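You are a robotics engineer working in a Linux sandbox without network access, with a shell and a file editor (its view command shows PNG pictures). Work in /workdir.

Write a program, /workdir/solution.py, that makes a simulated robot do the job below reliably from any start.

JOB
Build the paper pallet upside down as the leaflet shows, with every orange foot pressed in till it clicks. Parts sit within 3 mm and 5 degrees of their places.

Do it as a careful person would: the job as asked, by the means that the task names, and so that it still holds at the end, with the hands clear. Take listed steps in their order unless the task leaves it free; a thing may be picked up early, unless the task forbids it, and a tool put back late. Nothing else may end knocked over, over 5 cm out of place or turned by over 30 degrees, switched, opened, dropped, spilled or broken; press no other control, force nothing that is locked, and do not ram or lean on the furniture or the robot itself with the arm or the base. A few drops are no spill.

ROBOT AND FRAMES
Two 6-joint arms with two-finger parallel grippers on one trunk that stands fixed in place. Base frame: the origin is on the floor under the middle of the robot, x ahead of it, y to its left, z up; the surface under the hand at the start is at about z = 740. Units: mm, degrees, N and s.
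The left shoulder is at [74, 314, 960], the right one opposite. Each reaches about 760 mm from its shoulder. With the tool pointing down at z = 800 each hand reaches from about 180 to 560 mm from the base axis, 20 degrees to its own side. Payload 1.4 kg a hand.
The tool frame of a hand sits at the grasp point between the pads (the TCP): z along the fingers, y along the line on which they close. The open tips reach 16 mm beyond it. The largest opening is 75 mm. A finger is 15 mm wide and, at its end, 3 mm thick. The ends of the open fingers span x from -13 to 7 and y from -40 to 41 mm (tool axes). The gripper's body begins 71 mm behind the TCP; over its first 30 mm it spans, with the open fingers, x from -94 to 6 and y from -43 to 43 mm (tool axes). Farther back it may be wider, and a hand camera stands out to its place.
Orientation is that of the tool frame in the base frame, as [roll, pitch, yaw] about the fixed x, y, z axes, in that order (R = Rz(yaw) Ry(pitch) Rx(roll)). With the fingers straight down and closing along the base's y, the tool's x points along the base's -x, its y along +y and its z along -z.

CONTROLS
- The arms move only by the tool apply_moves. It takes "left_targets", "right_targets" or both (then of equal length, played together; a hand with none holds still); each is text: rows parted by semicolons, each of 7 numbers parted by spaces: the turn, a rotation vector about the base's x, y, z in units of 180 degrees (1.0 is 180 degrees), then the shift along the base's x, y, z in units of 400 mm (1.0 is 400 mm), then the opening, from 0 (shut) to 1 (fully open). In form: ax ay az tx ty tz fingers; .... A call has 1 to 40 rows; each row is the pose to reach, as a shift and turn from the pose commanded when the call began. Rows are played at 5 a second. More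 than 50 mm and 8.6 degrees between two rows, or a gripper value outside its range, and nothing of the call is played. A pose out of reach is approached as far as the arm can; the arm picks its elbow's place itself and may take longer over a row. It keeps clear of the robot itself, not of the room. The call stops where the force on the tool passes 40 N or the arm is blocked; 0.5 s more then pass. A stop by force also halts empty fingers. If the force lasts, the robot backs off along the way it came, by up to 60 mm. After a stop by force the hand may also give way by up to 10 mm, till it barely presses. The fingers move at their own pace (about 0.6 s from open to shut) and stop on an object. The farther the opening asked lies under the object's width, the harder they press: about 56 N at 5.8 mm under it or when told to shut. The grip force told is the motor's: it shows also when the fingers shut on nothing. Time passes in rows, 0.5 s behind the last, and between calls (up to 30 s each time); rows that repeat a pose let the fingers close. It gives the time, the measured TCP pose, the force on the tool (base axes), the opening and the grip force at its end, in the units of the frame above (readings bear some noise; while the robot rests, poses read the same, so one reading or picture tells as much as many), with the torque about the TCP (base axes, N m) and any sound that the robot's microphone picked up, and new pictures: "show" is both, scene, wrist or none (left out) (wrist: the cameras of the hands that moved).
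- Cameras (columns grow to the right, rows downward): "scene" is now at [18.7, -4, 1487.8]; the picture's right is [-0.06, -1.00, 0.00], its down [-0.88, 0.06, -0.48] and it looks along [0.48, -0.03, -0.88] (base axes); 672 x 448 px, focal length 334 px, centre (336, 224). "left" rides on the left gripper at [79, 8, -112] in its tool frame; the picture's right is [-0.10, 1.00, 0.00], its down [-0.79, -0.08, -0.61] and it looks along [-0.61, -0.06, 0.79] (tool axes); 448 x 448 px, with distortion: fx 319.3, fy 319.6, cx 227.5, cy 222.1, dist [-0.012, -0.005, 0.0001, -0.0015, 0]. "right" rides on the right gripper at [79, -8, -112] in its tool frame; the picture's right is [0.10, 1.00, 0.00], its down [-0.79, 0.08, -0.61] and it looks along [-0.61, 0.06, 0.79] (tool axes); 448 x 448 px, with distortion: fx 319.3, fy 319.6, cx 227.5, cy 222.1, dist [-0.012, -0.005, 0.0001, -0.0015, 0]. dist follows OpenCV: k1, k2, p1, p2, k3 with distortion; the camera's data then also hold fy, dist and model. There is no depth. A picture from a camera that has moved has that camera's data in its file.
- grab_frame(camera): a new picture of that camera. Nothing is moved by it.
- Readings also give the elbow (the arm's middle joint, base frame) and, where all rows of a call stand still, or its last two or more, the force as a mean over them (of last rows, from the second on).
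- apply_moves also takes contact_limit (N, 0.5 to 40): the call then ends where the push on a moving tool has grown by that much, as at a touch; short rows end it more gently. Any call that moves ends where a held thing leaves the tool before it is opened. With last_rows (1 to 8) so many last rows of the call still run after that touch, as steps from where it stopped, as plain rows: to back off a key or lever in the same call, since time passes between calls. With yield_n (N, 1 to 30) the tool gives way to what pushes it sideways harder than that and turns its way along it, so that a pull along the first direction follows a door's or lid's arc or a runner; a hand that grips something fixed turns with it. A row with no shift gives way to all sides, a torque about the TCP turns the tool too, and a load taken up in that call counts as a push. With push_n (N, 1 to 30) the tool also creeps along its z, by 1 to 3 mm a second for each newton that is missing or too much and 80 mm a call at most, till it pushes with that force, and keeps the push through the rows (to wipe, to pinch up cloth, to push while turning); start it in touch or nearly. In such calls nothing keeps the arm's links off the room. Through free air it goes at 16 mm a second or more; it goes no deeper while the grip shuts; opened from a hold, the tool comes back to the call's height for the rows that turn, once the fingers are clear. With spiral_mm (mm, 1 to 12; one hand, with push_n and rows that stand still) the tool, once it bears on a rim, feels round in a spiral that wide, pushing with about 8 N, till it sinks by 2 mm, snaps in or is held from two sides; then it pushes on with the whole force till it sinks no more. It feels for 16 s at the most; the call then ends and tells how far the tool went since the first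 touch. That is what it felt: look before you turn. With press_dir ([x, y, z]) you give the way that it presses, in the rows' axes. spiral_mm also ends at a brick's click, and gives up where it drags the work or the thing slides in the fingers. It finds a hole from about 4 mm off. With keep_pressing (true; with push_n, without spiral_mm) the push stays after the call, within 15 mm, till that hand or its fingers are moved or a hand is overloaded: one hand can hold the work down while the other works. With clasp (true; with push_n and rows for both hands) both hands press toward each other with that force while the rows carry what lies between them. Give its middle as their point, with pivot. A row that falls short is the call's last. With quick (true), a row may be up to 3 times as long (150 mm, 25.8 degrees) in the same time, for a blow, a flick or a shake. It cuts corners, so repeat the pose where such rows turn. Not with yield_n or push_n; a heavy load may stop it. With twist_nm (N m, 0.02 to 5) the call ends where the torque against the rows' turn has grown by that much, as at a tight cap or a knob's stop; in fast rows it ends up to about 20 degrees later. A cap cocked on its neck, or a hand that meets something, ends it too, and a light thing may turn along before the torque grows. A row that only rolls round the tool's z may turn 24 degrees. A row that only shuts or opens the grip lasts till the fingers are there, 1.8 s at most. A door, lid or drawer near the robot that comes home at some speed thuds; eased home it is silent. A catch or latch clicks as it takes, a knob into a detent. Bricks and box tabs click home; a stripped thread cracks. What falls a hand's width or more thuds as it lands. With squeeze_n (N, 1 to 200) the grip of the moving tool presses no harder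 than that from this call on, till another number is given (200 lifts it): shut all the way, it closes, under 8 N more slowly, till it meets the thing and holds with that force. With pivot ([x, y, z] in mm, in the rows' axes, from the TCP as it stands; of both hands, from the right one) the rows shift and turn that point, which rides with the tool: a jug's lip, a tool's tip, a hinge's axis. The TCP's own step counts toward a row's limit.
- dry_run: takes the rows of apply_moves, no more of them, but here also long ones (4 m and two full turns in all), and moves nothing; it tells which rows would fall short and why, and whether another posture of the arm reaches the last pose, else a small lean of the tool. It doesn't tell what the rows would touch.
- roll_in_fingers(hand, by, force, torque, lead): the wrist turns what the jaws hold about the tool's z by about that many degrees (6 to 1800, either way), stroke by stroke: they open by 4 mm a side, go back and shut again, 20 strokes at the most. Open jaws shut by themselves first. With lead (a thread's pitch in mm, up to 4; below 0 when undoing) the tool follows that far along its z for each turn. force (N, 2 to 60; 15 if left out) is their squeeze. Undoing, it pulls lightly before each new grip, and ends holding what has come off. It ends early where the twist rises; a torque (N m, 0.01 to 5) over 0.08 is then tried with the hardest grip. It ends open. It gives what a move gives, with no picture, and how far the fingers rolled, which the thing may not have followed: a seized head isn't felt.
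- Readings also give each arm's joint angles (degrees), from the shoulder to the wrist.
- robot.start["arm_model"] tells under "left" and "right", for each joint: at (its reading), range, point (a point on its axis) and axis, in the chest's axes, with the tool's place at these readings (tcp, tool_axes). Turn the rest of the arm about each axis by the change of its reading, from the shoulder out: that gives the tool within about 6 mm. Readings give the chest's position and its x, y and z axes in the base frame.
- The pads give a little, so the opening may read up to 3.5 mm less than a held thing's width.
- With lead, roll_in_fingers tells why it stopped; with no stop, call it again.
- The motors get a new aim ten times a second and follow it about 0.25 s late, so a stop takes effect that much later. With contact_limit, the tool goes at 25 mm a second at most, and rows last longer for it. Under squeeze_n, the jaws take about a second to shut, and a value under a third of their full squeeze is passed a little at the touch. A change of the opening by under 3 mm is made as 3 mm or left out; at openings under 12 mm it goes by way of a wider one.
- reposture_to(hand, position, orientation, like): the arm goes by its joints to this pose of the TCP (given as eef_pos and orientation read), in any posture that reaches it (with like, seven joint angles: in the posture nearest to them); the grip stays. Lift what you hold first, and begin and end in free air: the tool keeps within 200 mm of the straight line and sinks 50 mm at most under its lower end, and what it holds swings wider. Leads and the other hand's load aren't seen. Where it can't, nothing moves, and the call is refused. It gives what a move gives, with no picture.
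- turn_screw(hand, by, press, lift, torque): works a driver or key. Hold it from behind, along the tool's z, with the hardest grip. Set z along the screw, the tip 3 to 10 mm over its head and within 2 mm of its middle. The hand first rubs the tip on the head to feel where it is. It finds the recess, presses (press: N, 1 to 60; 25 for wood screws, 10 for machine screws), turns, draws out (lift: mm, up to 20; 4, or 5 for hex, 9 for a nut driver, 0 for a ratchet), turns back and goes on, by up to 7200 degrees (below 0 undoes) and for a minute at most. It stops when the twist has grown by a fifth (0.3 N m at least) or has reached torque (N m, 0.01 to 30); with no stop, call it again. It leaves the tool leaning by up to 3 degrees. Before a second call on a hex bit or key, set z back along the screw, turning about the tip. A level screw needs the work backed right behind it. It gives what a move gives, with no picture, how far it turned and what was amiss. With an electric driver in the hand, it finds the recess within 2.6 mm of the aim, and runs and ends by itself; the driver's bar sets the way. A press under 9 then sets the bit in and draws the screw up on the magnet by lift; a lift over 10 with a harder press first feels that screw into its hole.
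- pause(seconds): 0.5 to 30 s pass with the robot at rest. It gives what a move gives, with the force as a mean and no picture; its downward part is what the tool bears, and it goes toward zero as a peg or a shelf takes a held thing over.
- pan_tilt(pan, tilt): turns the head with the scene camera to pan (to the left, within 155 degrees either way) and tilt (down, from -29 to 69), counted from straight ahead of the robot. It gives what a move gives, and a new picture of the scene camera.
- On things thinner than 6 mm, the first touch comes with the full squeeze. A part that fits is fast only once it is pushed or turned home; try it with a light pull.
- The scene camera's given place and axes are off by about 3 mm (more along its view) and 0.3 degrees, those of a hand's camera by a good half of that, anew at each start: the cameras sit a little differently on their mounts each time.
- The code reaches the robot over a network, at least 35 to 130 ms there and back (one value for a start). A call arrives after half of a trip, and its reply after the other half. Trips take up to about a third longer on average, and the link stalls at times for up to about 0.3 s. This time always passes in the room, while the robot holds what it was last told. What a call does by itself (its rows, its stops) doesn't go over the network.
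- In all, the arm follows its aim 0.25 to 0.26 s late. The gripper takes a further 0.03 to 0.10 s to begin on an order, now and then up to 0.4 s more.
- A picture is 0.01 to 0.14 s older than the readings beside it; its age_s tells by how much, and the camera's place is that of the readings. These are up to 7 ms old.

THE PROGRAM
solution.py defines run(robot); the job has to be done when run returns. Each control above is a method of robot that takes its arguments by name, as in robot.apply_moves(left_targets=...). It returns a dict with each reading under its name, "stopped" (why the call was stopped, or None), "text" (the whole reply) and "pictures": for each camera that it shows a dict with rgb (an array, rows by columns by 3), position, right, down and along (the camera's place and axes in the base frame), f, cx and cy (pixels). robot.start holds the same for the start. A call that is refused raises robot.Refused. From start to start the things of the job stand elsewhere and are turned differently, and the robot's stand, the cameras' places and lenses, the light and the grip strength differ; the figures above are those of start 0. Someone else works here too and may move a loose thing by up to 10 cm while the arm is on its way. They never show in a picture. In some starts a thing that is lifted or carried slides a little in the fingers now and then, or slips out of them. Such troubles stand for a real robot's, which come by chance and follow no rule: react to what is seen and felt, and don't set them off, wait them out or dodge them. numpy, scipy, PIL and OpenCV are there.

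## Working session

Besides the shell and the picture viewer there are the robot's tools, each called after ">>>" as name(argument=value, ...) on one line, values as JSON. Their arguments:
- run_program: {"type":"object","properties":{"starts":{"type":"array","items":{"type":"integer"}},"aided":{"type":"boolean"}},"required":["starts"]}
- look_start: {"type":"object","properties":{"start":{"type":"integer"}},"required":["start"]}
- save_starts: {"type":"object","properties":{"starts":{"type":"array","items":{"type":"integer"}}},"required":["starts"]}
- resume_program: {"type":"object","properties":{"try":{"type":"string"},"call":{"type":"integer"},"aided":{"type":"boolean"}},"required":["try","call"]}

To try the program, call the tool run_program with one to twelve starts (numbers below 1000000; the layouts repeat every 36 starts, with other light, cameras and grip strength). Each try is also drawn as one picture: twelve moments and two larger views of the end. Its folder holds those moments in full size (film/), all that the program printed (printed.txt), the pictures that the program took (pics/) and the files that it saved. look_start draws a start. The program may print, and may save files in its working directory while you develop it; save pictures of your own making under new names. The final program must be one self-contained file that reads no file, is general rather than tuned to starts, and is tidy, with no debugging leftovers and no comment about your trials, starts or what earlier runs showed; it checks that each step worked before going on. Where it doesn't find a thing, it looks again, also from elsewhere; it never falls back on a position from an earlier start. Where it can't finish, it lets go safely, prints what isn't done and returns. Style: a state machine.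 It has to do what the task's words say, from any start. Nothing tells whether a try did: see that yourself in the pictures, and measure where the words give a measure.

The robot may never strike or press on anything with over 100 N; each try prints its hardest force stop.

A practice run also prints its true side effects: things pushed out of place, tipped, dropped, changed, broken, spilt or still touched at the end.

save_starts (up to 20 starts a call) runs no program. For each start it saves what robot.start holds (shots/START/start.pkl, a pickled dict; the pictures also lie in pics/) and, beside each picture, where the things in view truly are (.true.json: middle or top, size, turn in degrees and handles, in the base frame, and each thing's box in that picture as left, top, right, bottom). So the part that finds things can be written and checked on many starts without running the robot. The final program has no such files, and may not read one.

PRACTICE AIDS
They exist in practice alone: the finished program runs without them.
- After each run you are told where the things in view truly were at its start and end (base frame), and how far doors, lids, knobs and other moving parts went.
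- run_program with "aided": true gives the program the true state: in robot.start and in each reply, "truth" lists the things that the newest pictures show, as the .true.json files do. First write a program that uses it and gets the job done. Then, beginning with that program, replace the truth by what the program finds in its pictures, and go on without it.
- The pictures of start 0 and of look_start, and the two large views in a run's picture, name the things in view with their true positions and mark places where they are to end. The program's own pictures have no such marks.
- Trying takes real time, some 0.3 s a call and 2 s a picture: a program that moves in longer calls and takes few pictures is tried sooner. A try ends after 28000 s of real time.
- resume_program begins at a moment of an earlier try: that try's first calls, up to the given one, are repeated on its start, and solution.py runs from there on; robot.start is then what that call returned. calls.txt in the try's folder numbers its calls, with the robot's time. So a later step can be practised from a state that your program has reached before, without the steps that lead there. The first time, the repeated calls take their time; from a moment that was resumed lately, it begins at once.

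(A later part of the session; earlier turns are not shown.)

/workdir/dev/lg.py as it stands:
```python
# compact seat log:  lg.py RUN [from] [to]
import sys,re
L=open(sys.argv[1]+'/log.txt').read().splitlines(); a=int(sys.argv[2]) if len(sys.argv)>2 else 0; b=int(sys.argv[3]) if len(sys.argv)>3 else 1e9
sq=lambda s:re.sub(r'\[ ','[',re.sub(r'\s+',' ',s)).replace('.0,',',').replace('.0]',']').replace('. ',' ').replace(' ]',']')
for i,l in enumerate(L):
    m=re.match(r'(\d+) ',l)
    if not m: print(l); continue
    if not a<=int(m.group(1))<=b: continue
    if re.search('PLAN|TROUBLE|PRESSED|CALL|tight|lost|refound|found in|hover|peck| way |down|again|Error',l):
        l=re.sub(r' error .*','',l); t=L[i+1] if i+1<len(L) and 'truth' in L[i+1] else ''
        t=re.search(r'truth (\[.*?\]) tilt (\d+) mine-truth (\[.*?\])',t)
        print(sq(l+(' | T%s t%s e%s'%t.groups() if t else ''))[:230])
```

>>> run_program(starts=[76,80,82,87,89,90,95,96,99,107,53,71], aided=true)

```text
start 76: the program ran to its end; ended at 1044 s after 536 calls; force stops 0; side effects: none; picture: runs/030_start76/film.png
truly, at the start (base frame, mm): pallet deck middle [490.0, -21.0, 750.0], turned -87.0 degrees; pallet core middle [317.0, 262.0, 770.0], turned 2.0 degrees; pallet core middle [521.0, 419.0, 770.0], turned 166.0 degrees; pallet core middle [372.0, 466.0, 770.0], turned -87.0 degrees; pallet core middle [412.0, 246.0, 770.0], turned -101.0 degrees; pallet runner middle [523.0, -280.0, 748.0], turned -89.0 degrees; pallet runner middle [488.0, -405.0, 748.0], turned 97.0 degrees; pallet foot middle [500.0, 330.0, 761.0], turned 70.0 degrees; pallet foot middle [385.0, 364.0, 761.0], turned 51.0 degrees; pallet foot middle [686.0, 262.0, 761.0], turned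 -56.0 degrees; pallet foot middle [553.0, 240.0, 761.0], turned 2.0 degrees; pallet foot middle [666.0, 158.0, 761.0], turned 178.0 degrees; pallet foot middle [485.0, 501.0, 761.0], turned -162.0 degrees
truly, at the end (base frame, mm): pallet deck middle [464.0, -36.0, 750.0], turned -85.0 degrees; pallet core middle [341.0, 113.0, 780.0], turned 168.0 degrees; pallet core middle [370.0, -205.0, 780.0], turned 34.0 degrees; pallet core middle [356.0, -46.0, 780.0], turned -165.0 degrees; pallet core middle [560.0, 133.0, 780.0], turned -159.0 degrees; pallet runner middle [478.0, -196.0, 812.0], turned -85.0 degrees; pallet runner middle [451.0, 123.0, 812.0], turned 95.0 degrees; pallet runner middle [464.0, -36.0, 812.0], turned -85.0 degrees; pallet foot middle [574.0, -26.0, 791.0], turned 101.0 degrees; pallet foot middle [559.0, 133.0, 791.0], turned -129.0 degrees; pallet foot middle [355.0, -46.0, 791.0], turned 175.0 degrees; pallet foot middle [340.0, 113.0, 791.0], turned -48.0 degrees; pallet foot middle [588.0, -186.0, 791.0], turned 65.0 degrees; pallet foot middle [369.0, -206.0, 791.0], turned 66.0 degrees
Trouble: the left arm stopped: stopped in row 7 (left hand): the held thing left the tool; the commanded pose is now the measured one
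The pallet is built, and all six feet clicked.
calls 536 robot s 1044.0 real s 583 cpu 51

start 80: the program ran to its end; ended at 569 s after 290 calls; force stops 0; side effects: none; picture: runs/030_start80/film.png
truly, at the start (base frame, mm): pallet deck middle [525.0, -30.0, 750.0], turned -90.0 degrees; pallet core middle [336.0, 51.0, 770.0], turned -86.0 degrees; pallet core middle [375.0, 307.0, 770.0], turned 69.0 degrees; pallet core middle [420.0, 474.0, 770.0], turned 155.0 degrees; pallet core middle [704.0, 220.0, 770.0], turned -68.0 degrees; pallet core middle [352.0, 464.0, 770.0], turned -177.0 degrees; pallet core middle [485.0, 234.0, 770.0], turned -28.0 degrees; pallet runner middle [485.0, -293.0, 748.0], turned -93.0 degrees; pallet runner middle [535.0, -388.0, 748.0], turned -85.0 degrees; pallet foot middle [463.0, 391.0, 761.0], turned 101.0 degrees; pallet foot middle [569.0, 371.0, 761.0], turned 26.0 degrees; pallet foot middle [572.0, 238.0, 761.0], turned 136.0 degrees; pallet foot middle [731.0, 102.0, 761.0], turned 179.0 degrees; pallet foot middle [707.0, 313.0, 761.0], turned -20.0 degrees; pallet foot middle [721.0, 435.0, 761.0], turned 65.0 degrees
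truly, at the end (base frame, mm): pallet deck middle [498.0, -60.0, 750.0], turned -92.0 degrees; pallet core middle [383.0, -216.0, 780.0], turned -86.0 degrees; pallet core middle [394.0, 104.0, 780.0], turned 4.0 degrees; pallet core middle [608.0, -64.0, 780.0], turned 45.0 degrees; pallet core middle [603.0, -224.0, 780.0], turned 130.0 degrees; pallet core middle [389.0, -56.0, 780.0], turned 123.0 degrees; pallet core middle [614.0, 96.0, 780.0], turned -67.0 degrees; pallet runner middle [485.0, -293.0, 748.0], turned -93.0 degrees; pallet runner middle [499.0, -60.0, 812.0], turned -92.0 degrees; pallet runner middle [505.0, 100.0, 812.0], turned 88.0 degrees; pallet foot middle [463.0, 391.0, 761.0], turned 101.0 degrees; pallet foot middle [569.0, 371.0, 761.0], turned 26.0 degrees; pallet foot middle [572.0, 238.0, 761.0], turned 136.0 degrees; pallet foot middle [729.0, 180.0, 761.0], turned 91.0 degrees; pallet foot middle [707.0, 313.0, 761.0], turned -20.0 degrees; pallet foot middle [721.0, 435.0, 761.0], turned 65.0 degrees
Trouble: a core is gone from before the fingers
Trouble: the right arm stopped: stopped in row 6 (right hand): the held thing left the tool; the commanded pose is now the measured one
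Not done: 1 of the runner parts not in place, 6 of the foot parts not in place, 6 feet not clicked in
calls 290 robot s 568.7 real s 354 cpu 40

start 82: the program ran to its end; ended at 1003 s after 529 calls; force stops 0; side effects: none; picture: runs/030_start82/film.png
truly, at the start (base frame, mm): pallet deck middle [504.0, 17.0, 750.0], turned -90.0 degrees; pallet core middle [577.0, 345.0, 770.0], turned -130.0 degrees; pallet core middle [303.0, 178.0, 770.0], turned -177.0 degrees; pallet core middle [349.0, 444.0, 770.0], turned -23.0 degrees; pallet core middle [362.0, 356.0, 770.0], turned 12.0 degrees; pallet core middle [784.0, 305.0, 770.0], turned -1.0 degrees; pallet core middle [351.0, 539.0, 770.0], turned 95.0 degrees; pallet runner middle [475.0, -241.0, 748.0], turned -86.0 degrees; pallet runner middle [517.0, -341.0, 748.0], turned -91.0 degrees; pallet foot middle [565.0, 432.0, 761.0], turned 123.0 degrees; pallet foot middle [438.0, 489.0, 761.0], turned -124.0 degrees; pallet foot middle [723.0, 503.0, 761.0], turned 44.0 degrees; pallet foot middle [638.0, 279.0, 761.0], turned 70.0 degrees; pallet foot middle [546.0, 561.0, 761.0], turned 126.0 degrees; pallet foot middle [465.0, 325.0, 761.0], turned -178.0 degrees
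truly, at the end (base frame, mm): pallet deck middle [471.0, 38.0, 750.0], turned -94.0 degrees; pallet core middle [570.0, -129.0, 780.0], turned 161.0 degrees; pallet core middle [581.0, 31.0, 780.0], turned 9.0 degrees; pallet runner middle [472.0, 37.0, 812.0], turned -94.0 degrees; pallet runner middle [482.0, 196.0, 812.0], turned -93.0 degrees; pallet runner middle [461.0, -122.0, 812.0], turned -94.0 degrees; pallet foot middle [581.0, 30.0, 791.0], turned 143.0 degrees; pallet foot middle [591.0, 190.0, 791.0], turned 142.0 degrees; pallet foot middle [570.0, -129.0, 791.0], turned 3.0 degrees; pallet foot middle [361.0, 45.0, 791.0], turned -101.0 degrees; pallet foot middle [372.0, 204.0, 791.0], turned -151.0 degrees; pallet foot middle [351.0, -115.0, 791.0], turned 114.0 degrees
Trouble: a core is not where it was
The pallet is built, and all six feet clicked.
calls 529 robot s 1002.5 real s 569 cpu 41

start 87: the program ran to its end; ended at 1148 s after 601 calls; force stops 0; side effects: none; picture: runs/030_start87/film.png
truly, at the start (base frame, mm): pallet deck middle [452.0, -13.0, 750.0], turned 5.0 degrees; pallet core middle [248.0, 449.0, 770.0], turned -92.0 degrees; pallet core middle [506.0, 221.0, 770.0], turned 63.0 degrees; pallet core middle [246.0, 380.0, 770.0], turned -54.0 degrees; pallet core middle [475.0, 293.0, 770.0], turned 11.0 degrees; pallet core middle [467.0, 401.0, 770.0], turned -135.0 degrees; pallet core middle [284.0, 269.0, 770.0], turned -101.0 degrees; pallet runner middle [406.0, -295.0, 748.0], turned -86.0 degrees; pallet runner middle [425.0, -381.0, 748.0], turned -90.0 degrees; pallet runner middle [415.0, -533.0, 748.0], turned -121.0 degrees; pallet foot middle [361.0, 385.0, 761.0],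 turned 112.0 degrees; pallet foot middle [503.0, 466.0, 761.0], turned -74.0 degrees; pallet foot middle [361.0, 245.0, 761.0], turned 126.0 degrees; pallet foot middle [640.0, 249.0, 761.0], turned -3.0 degrees; pallet foot middle [586.0, 341.0, 781.0], turned -78.0 degrees; pallet foot middle [672.0, 397.0, 761.0], turned -178.0 degrees
truly, at the end (base frame, mm): pallet deck middle [419.0, 10.0, 750.0], turned 4.0 degrees; pallet core middle [411.0, 120.0, 780.0], turned 58.0 degrees; pallet core middle [570.0, 130.0, 780.0], turned 78.0 degrees; pallet core middle [587.0, -89.0, 780.0], turned -173.0 degrees; pallet core middle [268.0, -112.0, 780.0], turned -3.0 degrees; pallet core middle [427.0, -100.0, 780.0], turned 117.0 degrees; pallet core middle [252.0, 107.0, 780.0], turned 126.0 degrees; pallet runner middle [419.0, 9.0, 812.0], turned 4.0 degrees; pallet runner middle [579.0, 21.0, 812.0], turned 4.0 degrees; pallet runner middle [260.0, -3.0, 812.0], turned 4.0 degrees; pallet foot middle [267.0, -112.0, 791.0], turned 105.0 degrees; pallet foot middle [251.0, 108.0, 791.0], turned 131.0 degrees; pallet foot middle [427.0, -100.0, 791.0], turned 131.0 degrees; pallet foot middle [570.0, 131.0, 791.0], turned -178.0 degrees; pallet foot middle [411.0, 119.0, 791.0], turned -109.0 degrees; pallet foot middle [586.0, -88.0, 791.0], turned 67.0 degrees
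The pallet is built, and all six feet clicked.
calls 601 robot s 1147.8 real s 637 cpu 58

start 89: the program ran to its end; ended at 994 s after 528 calls; force stops 0; side effects: none; picture: runs/030_start89/film.png
truly, at the start (base frame, mm): pallet deck middle [447.0, 52.0, 750.0], turned -5.0 degrees; pallet core middle [470.0, 335.0, 770.0], turned -90.0 degrees; pallet core middle [223.0, 294.0, 770.0], turned -98.0 degrees; pallet core middle [298.0, 533.0, 770.0], turned -16.0 degrees; pallet core middle [391.0, 292.0, 770.0], turned -111.0 degrees; pallet core middle [521.0, 409.0, 770.0], turned 9.0 degrees; pallet core middle [307.0, 307.0, 770.0], turned -62.0 degrees; pallet runner middle [466.0, -168.0, 748.0], turned -92.0 degrees; pallet foot middle [337.0, 415.0, 761.0], turned 94.0 degrees; pallet foot middle [634.0, 323.0, 761.0], turned 158.0 degrees; pallet foot middle [425.0, 551.0, 761.0], turned -75.0 degrees; pallet foot middle [648.0, 454.0, 761.0], turned -123.0 degrees; pallet foot middle [579.0, 322.0, 761.0], turned -8.0 degrees; pallet foot middle [499.0, 482.0, 761.0], turned 164.0 degrees
truly, at the end (base frame, mm): pallet deck middle [415.0, 46.0, 750.0], turned -1.0 degrees; pallet core middle [413.0, -63.0, 780.0], turned -163.0 degrees; pallet core middle [573.0, -67.0, 780.0], turned 163.0 degrees; pallet core middle [418.0, 157.0, 780.0], turned -89.0 degrees; pallet core middle [577.0, 152.0, 780.0], turned -32.0 degrees; pallet core middle [258.0, 159.0, 780.0], turned -134.0 degrees; pallet runner middle [575.0, 43.0, 812.0], turned 179.0 degrees; pallet runner middle [415.0, 47.0, 812.0], turned -1.0 degrees; pallet runner middle [255.0, 49.0, 812.0], turned 178.0 degrees; pallet foot middle [578.0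, 153.0, 791.0], turned 139.0 degrees; pallet foot middle [253.0, -60.0, 791.0], turned 57.0 degrees; pallet foot middle [258.0, 160.0, 791.0], turned 47.0 degrees; pallet foot middle [573.0, -67.0, 791.0], turned 172.0 degrees; pallet foot middle [418.0, 156.0, 791.0], turned -145.0 degrees; pallet foot middle [413.0, -64.0, 791.0], turned 91.0 degrees
Trouble: the left arm stopped: stopped in row 30 (left hand): the held thing left the tool; the commanded pose is now the measured one
The pallet is built, and all six feet clicked.
calls 528 robot s 994.0 real s 551 cpu 43

start 90: the program ran to its end; ended at 1158 s after 596 calls; force stops 0; side effects: none; picture: runs/030_start90/film.png
truly, at the start (base frame, mm): pallet deck middle [526.0, -91.0, 750.0], turned -87.0 degrees; pallet core middle [345.0, 199.0, 770.0], turned -169.0 degrees; pallet core middle [555.0, 341.0, 770.0], turned -84.0 degrees; pallet core middle [488.0, 447.0, 770.0], turned 178.0 degrees; pallet core middle [661.0, 286.0, 770.0], turned -73.0 degrees; pallet core middle [428.0, 193.0, 770.0], turned 85.0 degrees; pallet core middle [648.0, 183.0, 770.0], turned -93.0 degrees; pallet runner middle [540.0, -351.0, 748.0], turned -92.0 degrees; pallet runner middle [525.0, -431.0, 748.0], turned -90.0 degrees; pallet runner middle [531.0, -558.0, 748.0], turned 71.0 degrees; pallet foot middle [575.0, 452.0, 761.0], turned 175.0 degrees; pallet foot middle [353.0, 430.0, 761.0], turned -26.0 degrees; pallet foot middle [389.0, 346.0, 761.0], turned 99.0 degrees; pallet foot middle [725.0, 451.0, 761.0], turned 128.0 degrees; pallet foot middle [772.0, 206.0, 761.0], turned 96.0 degrees; pallet foot middle [504.0, 211.0, 761.0], turned 146.0 degrees
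truly, at the end (base frame, mm): pallet deck middle [494.0, -94.0, 750.0], turned -87.0 degrees; pallet core middle [378.0, 61.0, 780.0], turned 161.0 degrees; pallet core middle [392.0, -258.0, 780.0], turned -168.0 degrees; pallet core middle [598.0, 71.0, 780.0], turned 129.0 degrees; pallet core middle [605.0, -89.0, 780.0], turned -104.0 degrees; pallet core middle [385.0, -98.0, 780.0], turned 53.0 degrees; pallet runner middle [488.0, 65.0, 812.0], turned -87.0 degrees; pallet runner middle [495.0, -93.0, 812.0], turned -88.0 degrees; pallet runner middle [502.0, -253.0, 812.0], turned 93.0 degrees; pallet foot middle [597.0, 71.0, 791.0], turned 125.0 degrees; pallet foot middle [384.0, -98.0, 791.0], turned 171.0 degrees; pallet foot middle [392.0, -258.0, 791.0], turned 63.0 degrees; pallet foot middle [611.0, -249.0, 791.0], turned 8.0 degrees; pallet foot middle [808.0, 356.0, 761.0], turned -103.0 degrees; pallet foot middle [377.0, 61.0, 791.0], turned 27.0 degrees
Not done: 1 of the foot parts not in place, 1 feet not clicked in
calls 596 robot s 1157.8 real s 649 cpu 50

start 95: the program ran to its end; ended at 1007 s after 532 calls; force stops 0; side effects: none; picture: runs/030_start95/film.png
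truly, at the start (base frame, mm): pallet deck middle [453.0, 0.0, 750.0], turned 177.0 degrees; pallet core middle [275.0, 249.0, 770.0], turned 121.0 degrees; pallet core middle [286.0, 342.0, 770.0], turned -9.0 degrees; pallet core middle [398.0, 503.0, 770.0], turned 5.0 degrees; pallet core middle [421.0, 375.0, 770.0], turned 174.0 degrees; pallet core middle [368.0, 306.0, 770.0], turned -89.0 degrees; pallet core middle [624.0, 208.0, 770.0], turned 74.0 degrees; pallet runner middle [548.0, -305.0, 748.0], turned -90.0 degrees; pallet runner middle [424.0, -388.0, 748.0], turned -89.0 degrees; pallet runner middle [410.0, -504.0, 748.0], turned -101.0 degrees; pallet foot middle [277.0, 470.0, 761.0], turned -148.0 degrees; pallet foot middle [467.0, 246.0, 761.0], turned 113.0 degrees; pallet foot middle [672.0, 425.0, 761.0], turned 112.0 degrees; pallet foot middle [548.0, 464.0, 761.0], turned -37.0 degrees; pallet foot middle [523.0, 351.0, 761.0], turned 82.0 degrees; pallet foot middle [636.0, 314.0, 761.0], turned -53.0 degrees
truly, at the end (base frame, mm): pallet deck middle [421.0, -11.0, 750.0], turned 175.0 degrees; pallet core middle [572.0, -134.0, 780.0], turned -37.0 degrees; pallet core middle [412.0, -120.0, 780.0], turned -65.0 degrees; pallet core middle [431.0, 99.0, 780.0], turned -155.0 degrees; pallet core middle [590.0, 85.0, 780.0], turned 62.0 degrees; pallet runner middle [582.0, -24.0, 812.0], turned -5.0 degrees; pallet runner middle [262.0, 2.0, 812.0], turned -4.0 degrees; pallet runner middle [421.0, -11.0, 812.0], turned -5.0 degrees; pallet foot middle [252.0, -108.0, 791.0], turned 36.0 degrees; pallet foot middle [412.0, -121.0, 791.0], turned -85.0 degrees; pallet foot middle [571.0, -134.0, 791.0], turned 40.0 degrees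; pallet foot middle [271.0, 112.0, 791.0], turned 66.0 degrees; pallet foot middle [430.0, 98.0, 791.0], turned 132.0 degrees; pallet foot middle [590.0, 85.0, 791.0], turned 179.0 degrees
Trouble: the left arm stopped: stopped in row 15 (left hand): the held thing left the tool; the commanded pose is now the measured one
The pallet is built, and all six feet clicked.
calls 532 robot s 1006.6 real s 582 cpu 51

start 96: the program ran to its end; ended at 1020 s after 552 calls; force stops 0; side effects: none; picture: runs/030_start96/film.png
truly, at the start (base frame, mm): pallet deck middle [442.0, -54.0, 750.0], turned -177.0 degrees; pallet core middle [416.0, 270.0, 770.0], turned -127.0 degrees; pallet core middle [290.0, 366.0, 770.0], turned 45.0 degrees; pallet core middle [348.0, 450.0, 770.0], turned -66.0 degrees; pallet core middle [326.0, 255.0, 770.0], turned -17.0 degrees; pallet core middle [483.0, 179.0, 770.0], turned -23.0 degrees; pallet core middle [321.0, 155.0, 770.0], turned -166.0 degrees; pallet runner middle [461.0, -294.0, 748.0], turned 87.0 degrees; pallet runner middle [395.0, -384.0, 748.0], turned -90.0 degrees; pallet runner middle [446.0, -557.0, 748.0], turned -91.0 degrees; pallet foot middle [277.0, 255.0, 761.0], turned 18.0 degrees; pallet foot middle [533.0, 345.0, 761.0], turned -81.0 degrees; pallet foot middle [546.0, 499.0, 761.0], turned 141.0 degrees; pallet foot middle [572.0, 243.0, 761.0], turned 146.0 degrees; pallet foot middle [684.0, 361.0, 761.0], turned -13.0 degrees; pallet foot middle [436.0, 506.0, 761.0], turned 174.0 degrees
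truly, at the end (base frame, mm): pallet deck middle [409.0, -31.0, 750.0], turned -177.0 degrees; pallet core middle [245.0, 72.0, 780.0], turned -106.0 degrees; pallet core middle [404.0, 80.0, 780.0], turned -109.0 degrees; pallet core middle [574.0, -133.0, 780.0], turned -38.0 degrees; pallet core middle [565.0, 87.0, 780.0], turned -5.0 degrees; pallet core middle [414.0, -140.0, 780.0], turned 152.0 degrees; pallet runner middle [409.0, -30.0, 812.0], turned -177.0 degrees; pallet runner middle [249.0, -37.0, 812.0], turned 2.0 degrees; pallet runner middle [570.0, -23.0, 812.0], turned 3.0 degrees; pallet foot middle [254.0, -148.0, 791.0], turned -137.0 degrees; pallet foot middle [244.0, 72.0, 791.0], turned 154.0 degrees; pallet foot middle [414.0, -140.0, 791.0], turned 88.0 degrees; pallet foot middle [564.0, 86.0, 791.0], turned 147.0 degrees; pallet foot middle [574.0, -133.0, 791.0], turned -150.0 degrees; pallet foot middle [404.0, 79.0, 791.0], turned 101.0 degrees
Trouble: a runner is gone from before the fingers
Trouble: a foot is gone from before the fingers
The pallet is built, and all six feet clicked.
calls 552 robot s 1020.1 real s 589 cpu 49

start 99: the program ran to its end; ended at 925 s after 491 calls; force stops 0; side effects: none; picture: runs/030_start99/film.png
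truly, at the start (base frame, mm): pallet deck middle [375.0, -87.0, 750.0], turned 176.0 degrees; pallet core middle [224.0, 390.0, 770.0], turned 15.0 degrees; pallet core middle [348.0, 200.0, 770.0], turned -179.0 degrees; pallet core middle [259.0, 167.0, 770.0], turned -16.0 degrees; pallet core middle [309.0, 457.0, 770.0], turned -76.0 degrees; pallet core middle [237.0, 315.0, 770.0], turned -150.0 degrees; pallet core middle [401.0, 127.0, 770.0], turned 35.0 degrees; pallet runner middle [523.0, -309.0, 748.0], turned -96.0 degrees; pallet runner middle [349.0, -413.0, 748.0], turned 86.0 degrees; pallet runner middle [366.0, -553.0, 748.0], turned -73.0 degrees; pallet foot middle [577.0, 315.0, 761.0], turned -144.0 degrees; pallet foot middle [421.0, 369.0, 761.0], turned 158.0 degrees; pallet foot middle [541.0, 457.0, 761.0], turned -10.0 degrees; pallet foot middle [365.0, 513.0, 761.0], turned 172.0 degrees; pallet foot middle [570.0, 139.0, 761.0], turned -10.0 degrees; pallet foot middle [336.0, 306.0, 761.0], turned 55.0 degrees
truly, at the end (base frame, mm): pallet deck middle [395.0, -103.0, 750.0], turned 176.0 degrees; pallet core middle [387.0, -213.0, 780.0], turned -68.0 degrees; pallet core middle [403.0, 7.0, 780.0], turned -149.0 degrees; pallet core middle [563.0, -5.0, 780.0], turned 143.0 degrees; pallet core middle [547.0, -225.0, 780.0], turned -8.0 degrees; pallet runner middle [237.0, -91.0, 812.0], turned -4.0 degrees; pallet runner middle [395.0, -103.0, 812.0], turned 176.0 degrees; pallet runner middle [555.0, -115.0, 812.0], turned -4.0 degrees; pallet foot middle [228.0, -201.0, 791.0], turned 93.0 degrees; pallet foot middle [404.0, 6.0, 791.0], turned -173.0 degrees; pallet foot middle [244.0, 18.0, 791.0], turned 135.0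 degrees; pallet foot middle [387.0, -213.0, 791.0], turned 20.0 degrees; pallet foot middle [563.0, -5.0, 791.0], turned -173.0 degrees; pallet foot middle [547.0, -225.0, 791.0], turned -160.0 degrees
The pallet is built, and all six feet clicked.
calls 491 robot s 924.5 real s 591 cpu 59

start 107: the program ran to its end; ended at 1071 s after 569 calls; force stops 0; side effects: none; picture: runs/030_start107/film.png
truly, at the start (base frame, mm): pallet deck middle [475.0, 120.0, 750.0], turned -90.0 degrees; pallet core middle [331.0, 668.0, 770.0], turned -114.0 degrees; pallet core middle [313.0, 444.0, 770.0], turned -66.0 degrees; pallet core middle [334.0, 594.0, 770.0], turned 173.0 degrees; pallet core middle [577.0, 505.0, 770.0], turned 146.0 degrees; pallet core middle [290.0, 371.0, 770.0], turned -172.0 degrees; pallet core middle [388.0, 521.0, 770.0], turned -89.0 degrees; pallet runner middle [475.0, -142.0, 748.0], turned -90.0 degrees; pallet runner middle [498.0, -246.0, 748.0], turned 93.0 degrees; pallet runner middle [587.0, -405.0, 748.0], turned -93.0 degrees; pallet foot middle [633.0, 399.0, 761.0], turned -38.0 degrees; pallet foot middle [505.0, 428.0, 761.0], turned -88.0 degrees; pallet foot middle [682.0, 303.0, 761.0], turned -60.0 degrees; pallet foot middle [448.0, 385.0, 761.0], turned -9.0 degrees; pallet foot middle [442.0, 690.0, 761.0], turned 100.0 degrees; pallet foot middle [569.0, 647.0, 761.0], turned -142.0 degrees
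truly, at the end (base frame, mm): pallet deck middle [475.0, 120.0, 750.0], turned -90.0 degrees; pallet core middle [366.0, 280.0, 780.0], turned -100.0 degrees; pallet core middle [585.0, -41.0, 780.0], turned 94.0 degrees; pallet runner middle [476.0, 280.0, 812.0], turned -90.0 degrees; pallet runner middle [475.0, -40.0, 812.0], turned 90.0 degrees; pallet runner middle [476.0, 120.0, 812.0], turned -90.0 degrees; pallet foot middle [365.0, -40.0, 791.0], turned 97.0 degrees; pallet foot middle [585.0, 120.0, 791.0], turned 172.0 degrees; pallet foot middle [365.0, 280.0, 791.0], turned 163.0 degrees; pallet foot middle [585.0, 280.0, 791.0], turned -176.0 degrees; pallet foot middle [365.0, 120.0, 791.0], turned -137.0 degrees; pallet foot middle [585.0, -40.0, 791.0], turned 103.0 degrees
The pallet is built, and all six feet clicked.
calls 569 robot s 1071.3 real s 628 cpu 58

start 53: the program ran to its end; ended at 971 s after 520 calls; force stops 0; side effects: none; picture: runs/030_start53/film.png
truly, at the start (base frame, mm): pallet deck middle [447.0, 52.0, 750.0], turned -5.0 degrees; pallet core middle [470.0, 335.0, 770.0], turned -90.0 degrees; pallet core middle [223.0, 294.0, 770.0], turned -98.0 degrees; pallet core middle [298.0, 533.0, 770.0], turned -16.0 degrees; pallet core middle [391.0, 292.0, 770.0], turned -111.0 degrees; pallet core middle [521.0, 409.0, 770.0], turned 9.0 degrees; pallet core middle [307.0, 307.0, 770.0], turned -62.0 degrees; pallet runner middle [466.0, -168.0, 748.0], turned -92.0 degrees; pallet runner middle [472.0, -332.0, 748.0], turned -81.0 degrees; pallet foot middle [337.0, 415.0, 761.0], turned 94.0 degrees; pallet foot middle [634.0, 323.0, 761.0], turned 158.0 degrees; pallet foot middle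 [425.0, 551.0, 761.0], turned -75.0 degrees; pallet foot middle [648.0, 454.0, 761.0], turned -123.0 degrees; pallet foot middle [579.0, 322.0, 761.0], turned -8.0 degrees; pallet foot middle [499.0, 482.0, 761.0], turned 164.0 degrees
truly, at the end (base frame, mm): pallet deck middle [413.0, 48.0, 750.0], turned -1.0 degrees; pallet core middle [411.0, -61.0, 780.0], turned -165.0 degrees; pallet core middle [572.0, -65.0, 780.0], turned 167.0 degrees; pallet core middle [416.0, 159.0, 780.0], turned -130.0 degrees; pallet core middle [576.0, 155.0, 780.0], turned -27.0 degrees; pallet runner middle [574.0, 45.0, 812.0], turned 179.0 degrees; pallet runner middle [414.0, 49.0, 812.0], turned -1.0 degrees; pallet runner middle [254.0, 52.0, 812.0], turned 179.0 degrees; pallet foot middle [576.0, 155.0, 791.0], turned 135.0 degrees; pallet foot middle [251.0, -59.0, 791.0], turned 58.0 degrees; pallet foot middle [256.0, 161.0, 791.0], turned 59.0 degrees; pallet foot middle [571.0, -65.0, 791.0], turned 144.0 degrees; pallet foot middle [416.0, 158.0, 791.0], turned -130.0 degrees; pallet foot middle [411.0, -62.0, 791.0], turned 99.0 degrees
The pallet is built, and all six feet clicked.
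calls 520 robot s 970.5 real s 552 cpu 44

start 71: the program ran to its end; ended at 1010 s after 539 calls; force stops 0; side effects: none; picture: runs/030_start71/film.png
truly, at the start (base frame, mm): pallet deck middle [475.0, 120.0, 750.0], turned -90.0 degrees; pallet core middle [331.0, 668.0, 770.0], turned -114.0 degrees; pallet core middle [313.0, 444.0, 770.0], turned -66.0 degrees; pallet core middle [334.0, 594.0, 770.0], turned 173.0 degrees; pallet core middle [577.0, 505.0, 770.0], turned 146.0 degrees; pallet core middle [290.0, 371.0, 770.0], turned -172.0 degrees; pallet core middle [388.0, 521.0, 770.0], turned -89.0 degrees; pallet runner middle [475.0, -142.0, 748.0], turned -90.0 degrees; pallet runner middle [498.0, -246.0, 748.0], turned 93.0 degrees; pallet runner middle [587.0, -405.0, 748.0], turned -93.0 degrees; pallet foot middle [633.0, 399.0, 761.0], turned -38.0 degrees; pallet foot middle [505.0, 428.0, 761.0], turned -88.0 degrees; pallet foot middle [682.0, 303.0, 761.0], turned -60.0 degrees; pallet foot middle [448.0, 385.0, 761.0], turned -9.0 degrees; pallet foot middle [442.0, 690.0, 761.0], turned 100.0 degrees; pallet foot middle [569.0, 647.0, 761.0], turned -142.0 degrees
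truly, at the end (base frame, mm): pallet deck middle [475.0, 121.0, 750.0], turned -90.0 degrees; pallet core middle [366.0, 281.0, 780.0], turned 94.0 degrees; pallet core middle [366.0, -39.0, 780.0], turned -160.0 degrees; pallet runner middle [476.0, 281.0, 812.0], turned -90.0 degrees; pallet runner middle [476.0, -40.0, 812.0], turned 90.0 degrees; pallet runner middle [476.0, 121.0, 812.0], turned -90.0 degrees; pallet foot middle [585.0, -39.0, 791.0], turned 17.0 degrees; pallet foot middle [365.0, -39.0, 791.0], turned 98.0 degrees; pallet foot middle [365.0, 281.0, 791.0], turned 142.0 degrees; pallet foot middle [585.0, 281.0, 791.0], turned -173.0 degrees; pallet foot middle [365.0, 121.0, 791.0], turned -154.0 degrees; pallet foot middle [585.0, 121.0, 791.0], turned 92.0 degrees
The pallet is built, and all six feet clicked.
calls 539 robot s 1010.0 real s 610 cpu 53
```

```bash
cd /workdir; python dev/lg.py runs/030_start80 | grep -E "PLAN|TROUBLE|found|lost|PULL|propped|== search" | cut -c1-170 | tail -12; grep -E "PLAN|hooked|raked|found foot|lost" runs/030_start90/log.txt | tail -14 | cut -c1-150; python dev/lg.py runs/030_start80 225 250 | cut -c1-170 | tail -12
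```

```text
49 lost core [368.8 310.8 770] [87.9] [2.1]
49 PLAN core left [368.7 369.8 770] -> [387.1 106.3 780] slot a16 l-8 s0 k0 0.1
70 PLAN core left [345.9 468 770] -> [380.7 -52.7 780] slot a16 l-16 s0 k0 0.2
91 PLAN core right [322.8 52.9 770] -> [374.6 -212.5 780] slot a16 l-8 s0 k0 0.2
110 PLAN core left [480.6 236.4 770] -> [606 99 780.] slot a16 l-32 s0 k0 0.7
129 PLAN core left [414.9 477.8 770] -> [600.5 -60.6 780] slot a16 l-48 s0 k0 1.3
150 PLAN core left [698.3 223.6 770] -> [398 -134.8 790] a21 l-56 s7 k0 4.7
166 PLAN core right [400.9 -133.1 790] -> [595.2 -221.5 780] slot a16 l-24 s0 k0 0.4
187 PLAN runner right [529.5 -385 748] -> [497.1 102.6 812] slot a-30 l-36 s0 k0 2.7
194 TROUBLE the right arm stopped: stopped in row 6 (right hand): the held thing left the tool; the commanded pose is now the measured one
197 PLAN runner right [486.5 -568.2 748] -> [497.1 102.6 812] slot a-30 l-36 s0 k0 2.7
232 PLAN runner right [527.1 -380.8 748] -> [491.5 -60 812] slot a-60 l-9 s0 k0 2.0
502 PLAN foot left [775.6 208.4 761. ] -> [770.7 256.1 761. ]  a0 l0 s0 k0 5.5
507    hooked [-1.1 -2.8  4.1] [-8.2  1.6  3.4]
509    raked [-3.6 -0.9 -2.1] [-9.2 -0.3  3.6]
513 lost foot [775.6 206.8 761. ] [74.] [0.]
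513 found foot [787.4 280.4 761. ] [ 1.  -0.3  0.1] 0.9
513 PLAN foot left [787.4 280.4 761. ] -> [785.5 347.5 761. ]  a0 l0 s0 k0 6.4
518    hooked [-0.6 -4.   5.3] [-7.5  0.7  4.7]
520    raked [ 0.5 -0.3  2.5] [-8.9 -1.5  4. ]
524 lost foot [787.5 279.2 761. ] [77.] [0.]
524 found foot [811.4 359.3 761. ] [ 0.9 -0.4  0.1] 0.9
526 found foot [813.  360.5 761. ] [ 0.9 -0.4  0.1] 0.9
532 found foot [813.1 360.5 761. ] [ 0.9 -0.4  0.1] 0.9
538 found foot [813.2 360.6 761. ] [ 0.9 -0.3  0.1] 0.9
544 found foot [812.9 360.6 761. ] [ 0.9 -0.3  0.1] 0.9
225 hover 6 miss [0.2 0.6 0.3 0.2 0.2 -0.2] | T[504, 98, 825] t8 e[-1.5 -0.1 0.3]
227 peck 6 [-0.8 0.8 1.1 0.7 -0.3 0.4] [0.7 1.5] [-6.8 -7.2 -0.1] | T[506, 100, 812] t0 e[-2.2 0.4 1.1]
232 PLAN runner right [527.1 -380.8 748] -> [491.5 -60 812] slot a-60 l-9 s0 k0 2.0
242 way [-0 -1 -0.] [0 -1 -0.]
246 hover 0 miss [-0.4 -3.2 -2.4 -0.1 0 -0.5] | T[498, -69, 824] t6 e[-0.3 4.4 -1.4]
248 hover 1 miss [3.5 -1.9 4.2 0.2 -0.1 -0.3] | T[501, -65, 832] t6 e[0.6 1.6 -2.8]
250 hover 2 miss [1.7 0.5 2.2 0.1 -0.6 -0] | T[498, -62, 829] t6 e[1.6 1.1 -1.9]
```

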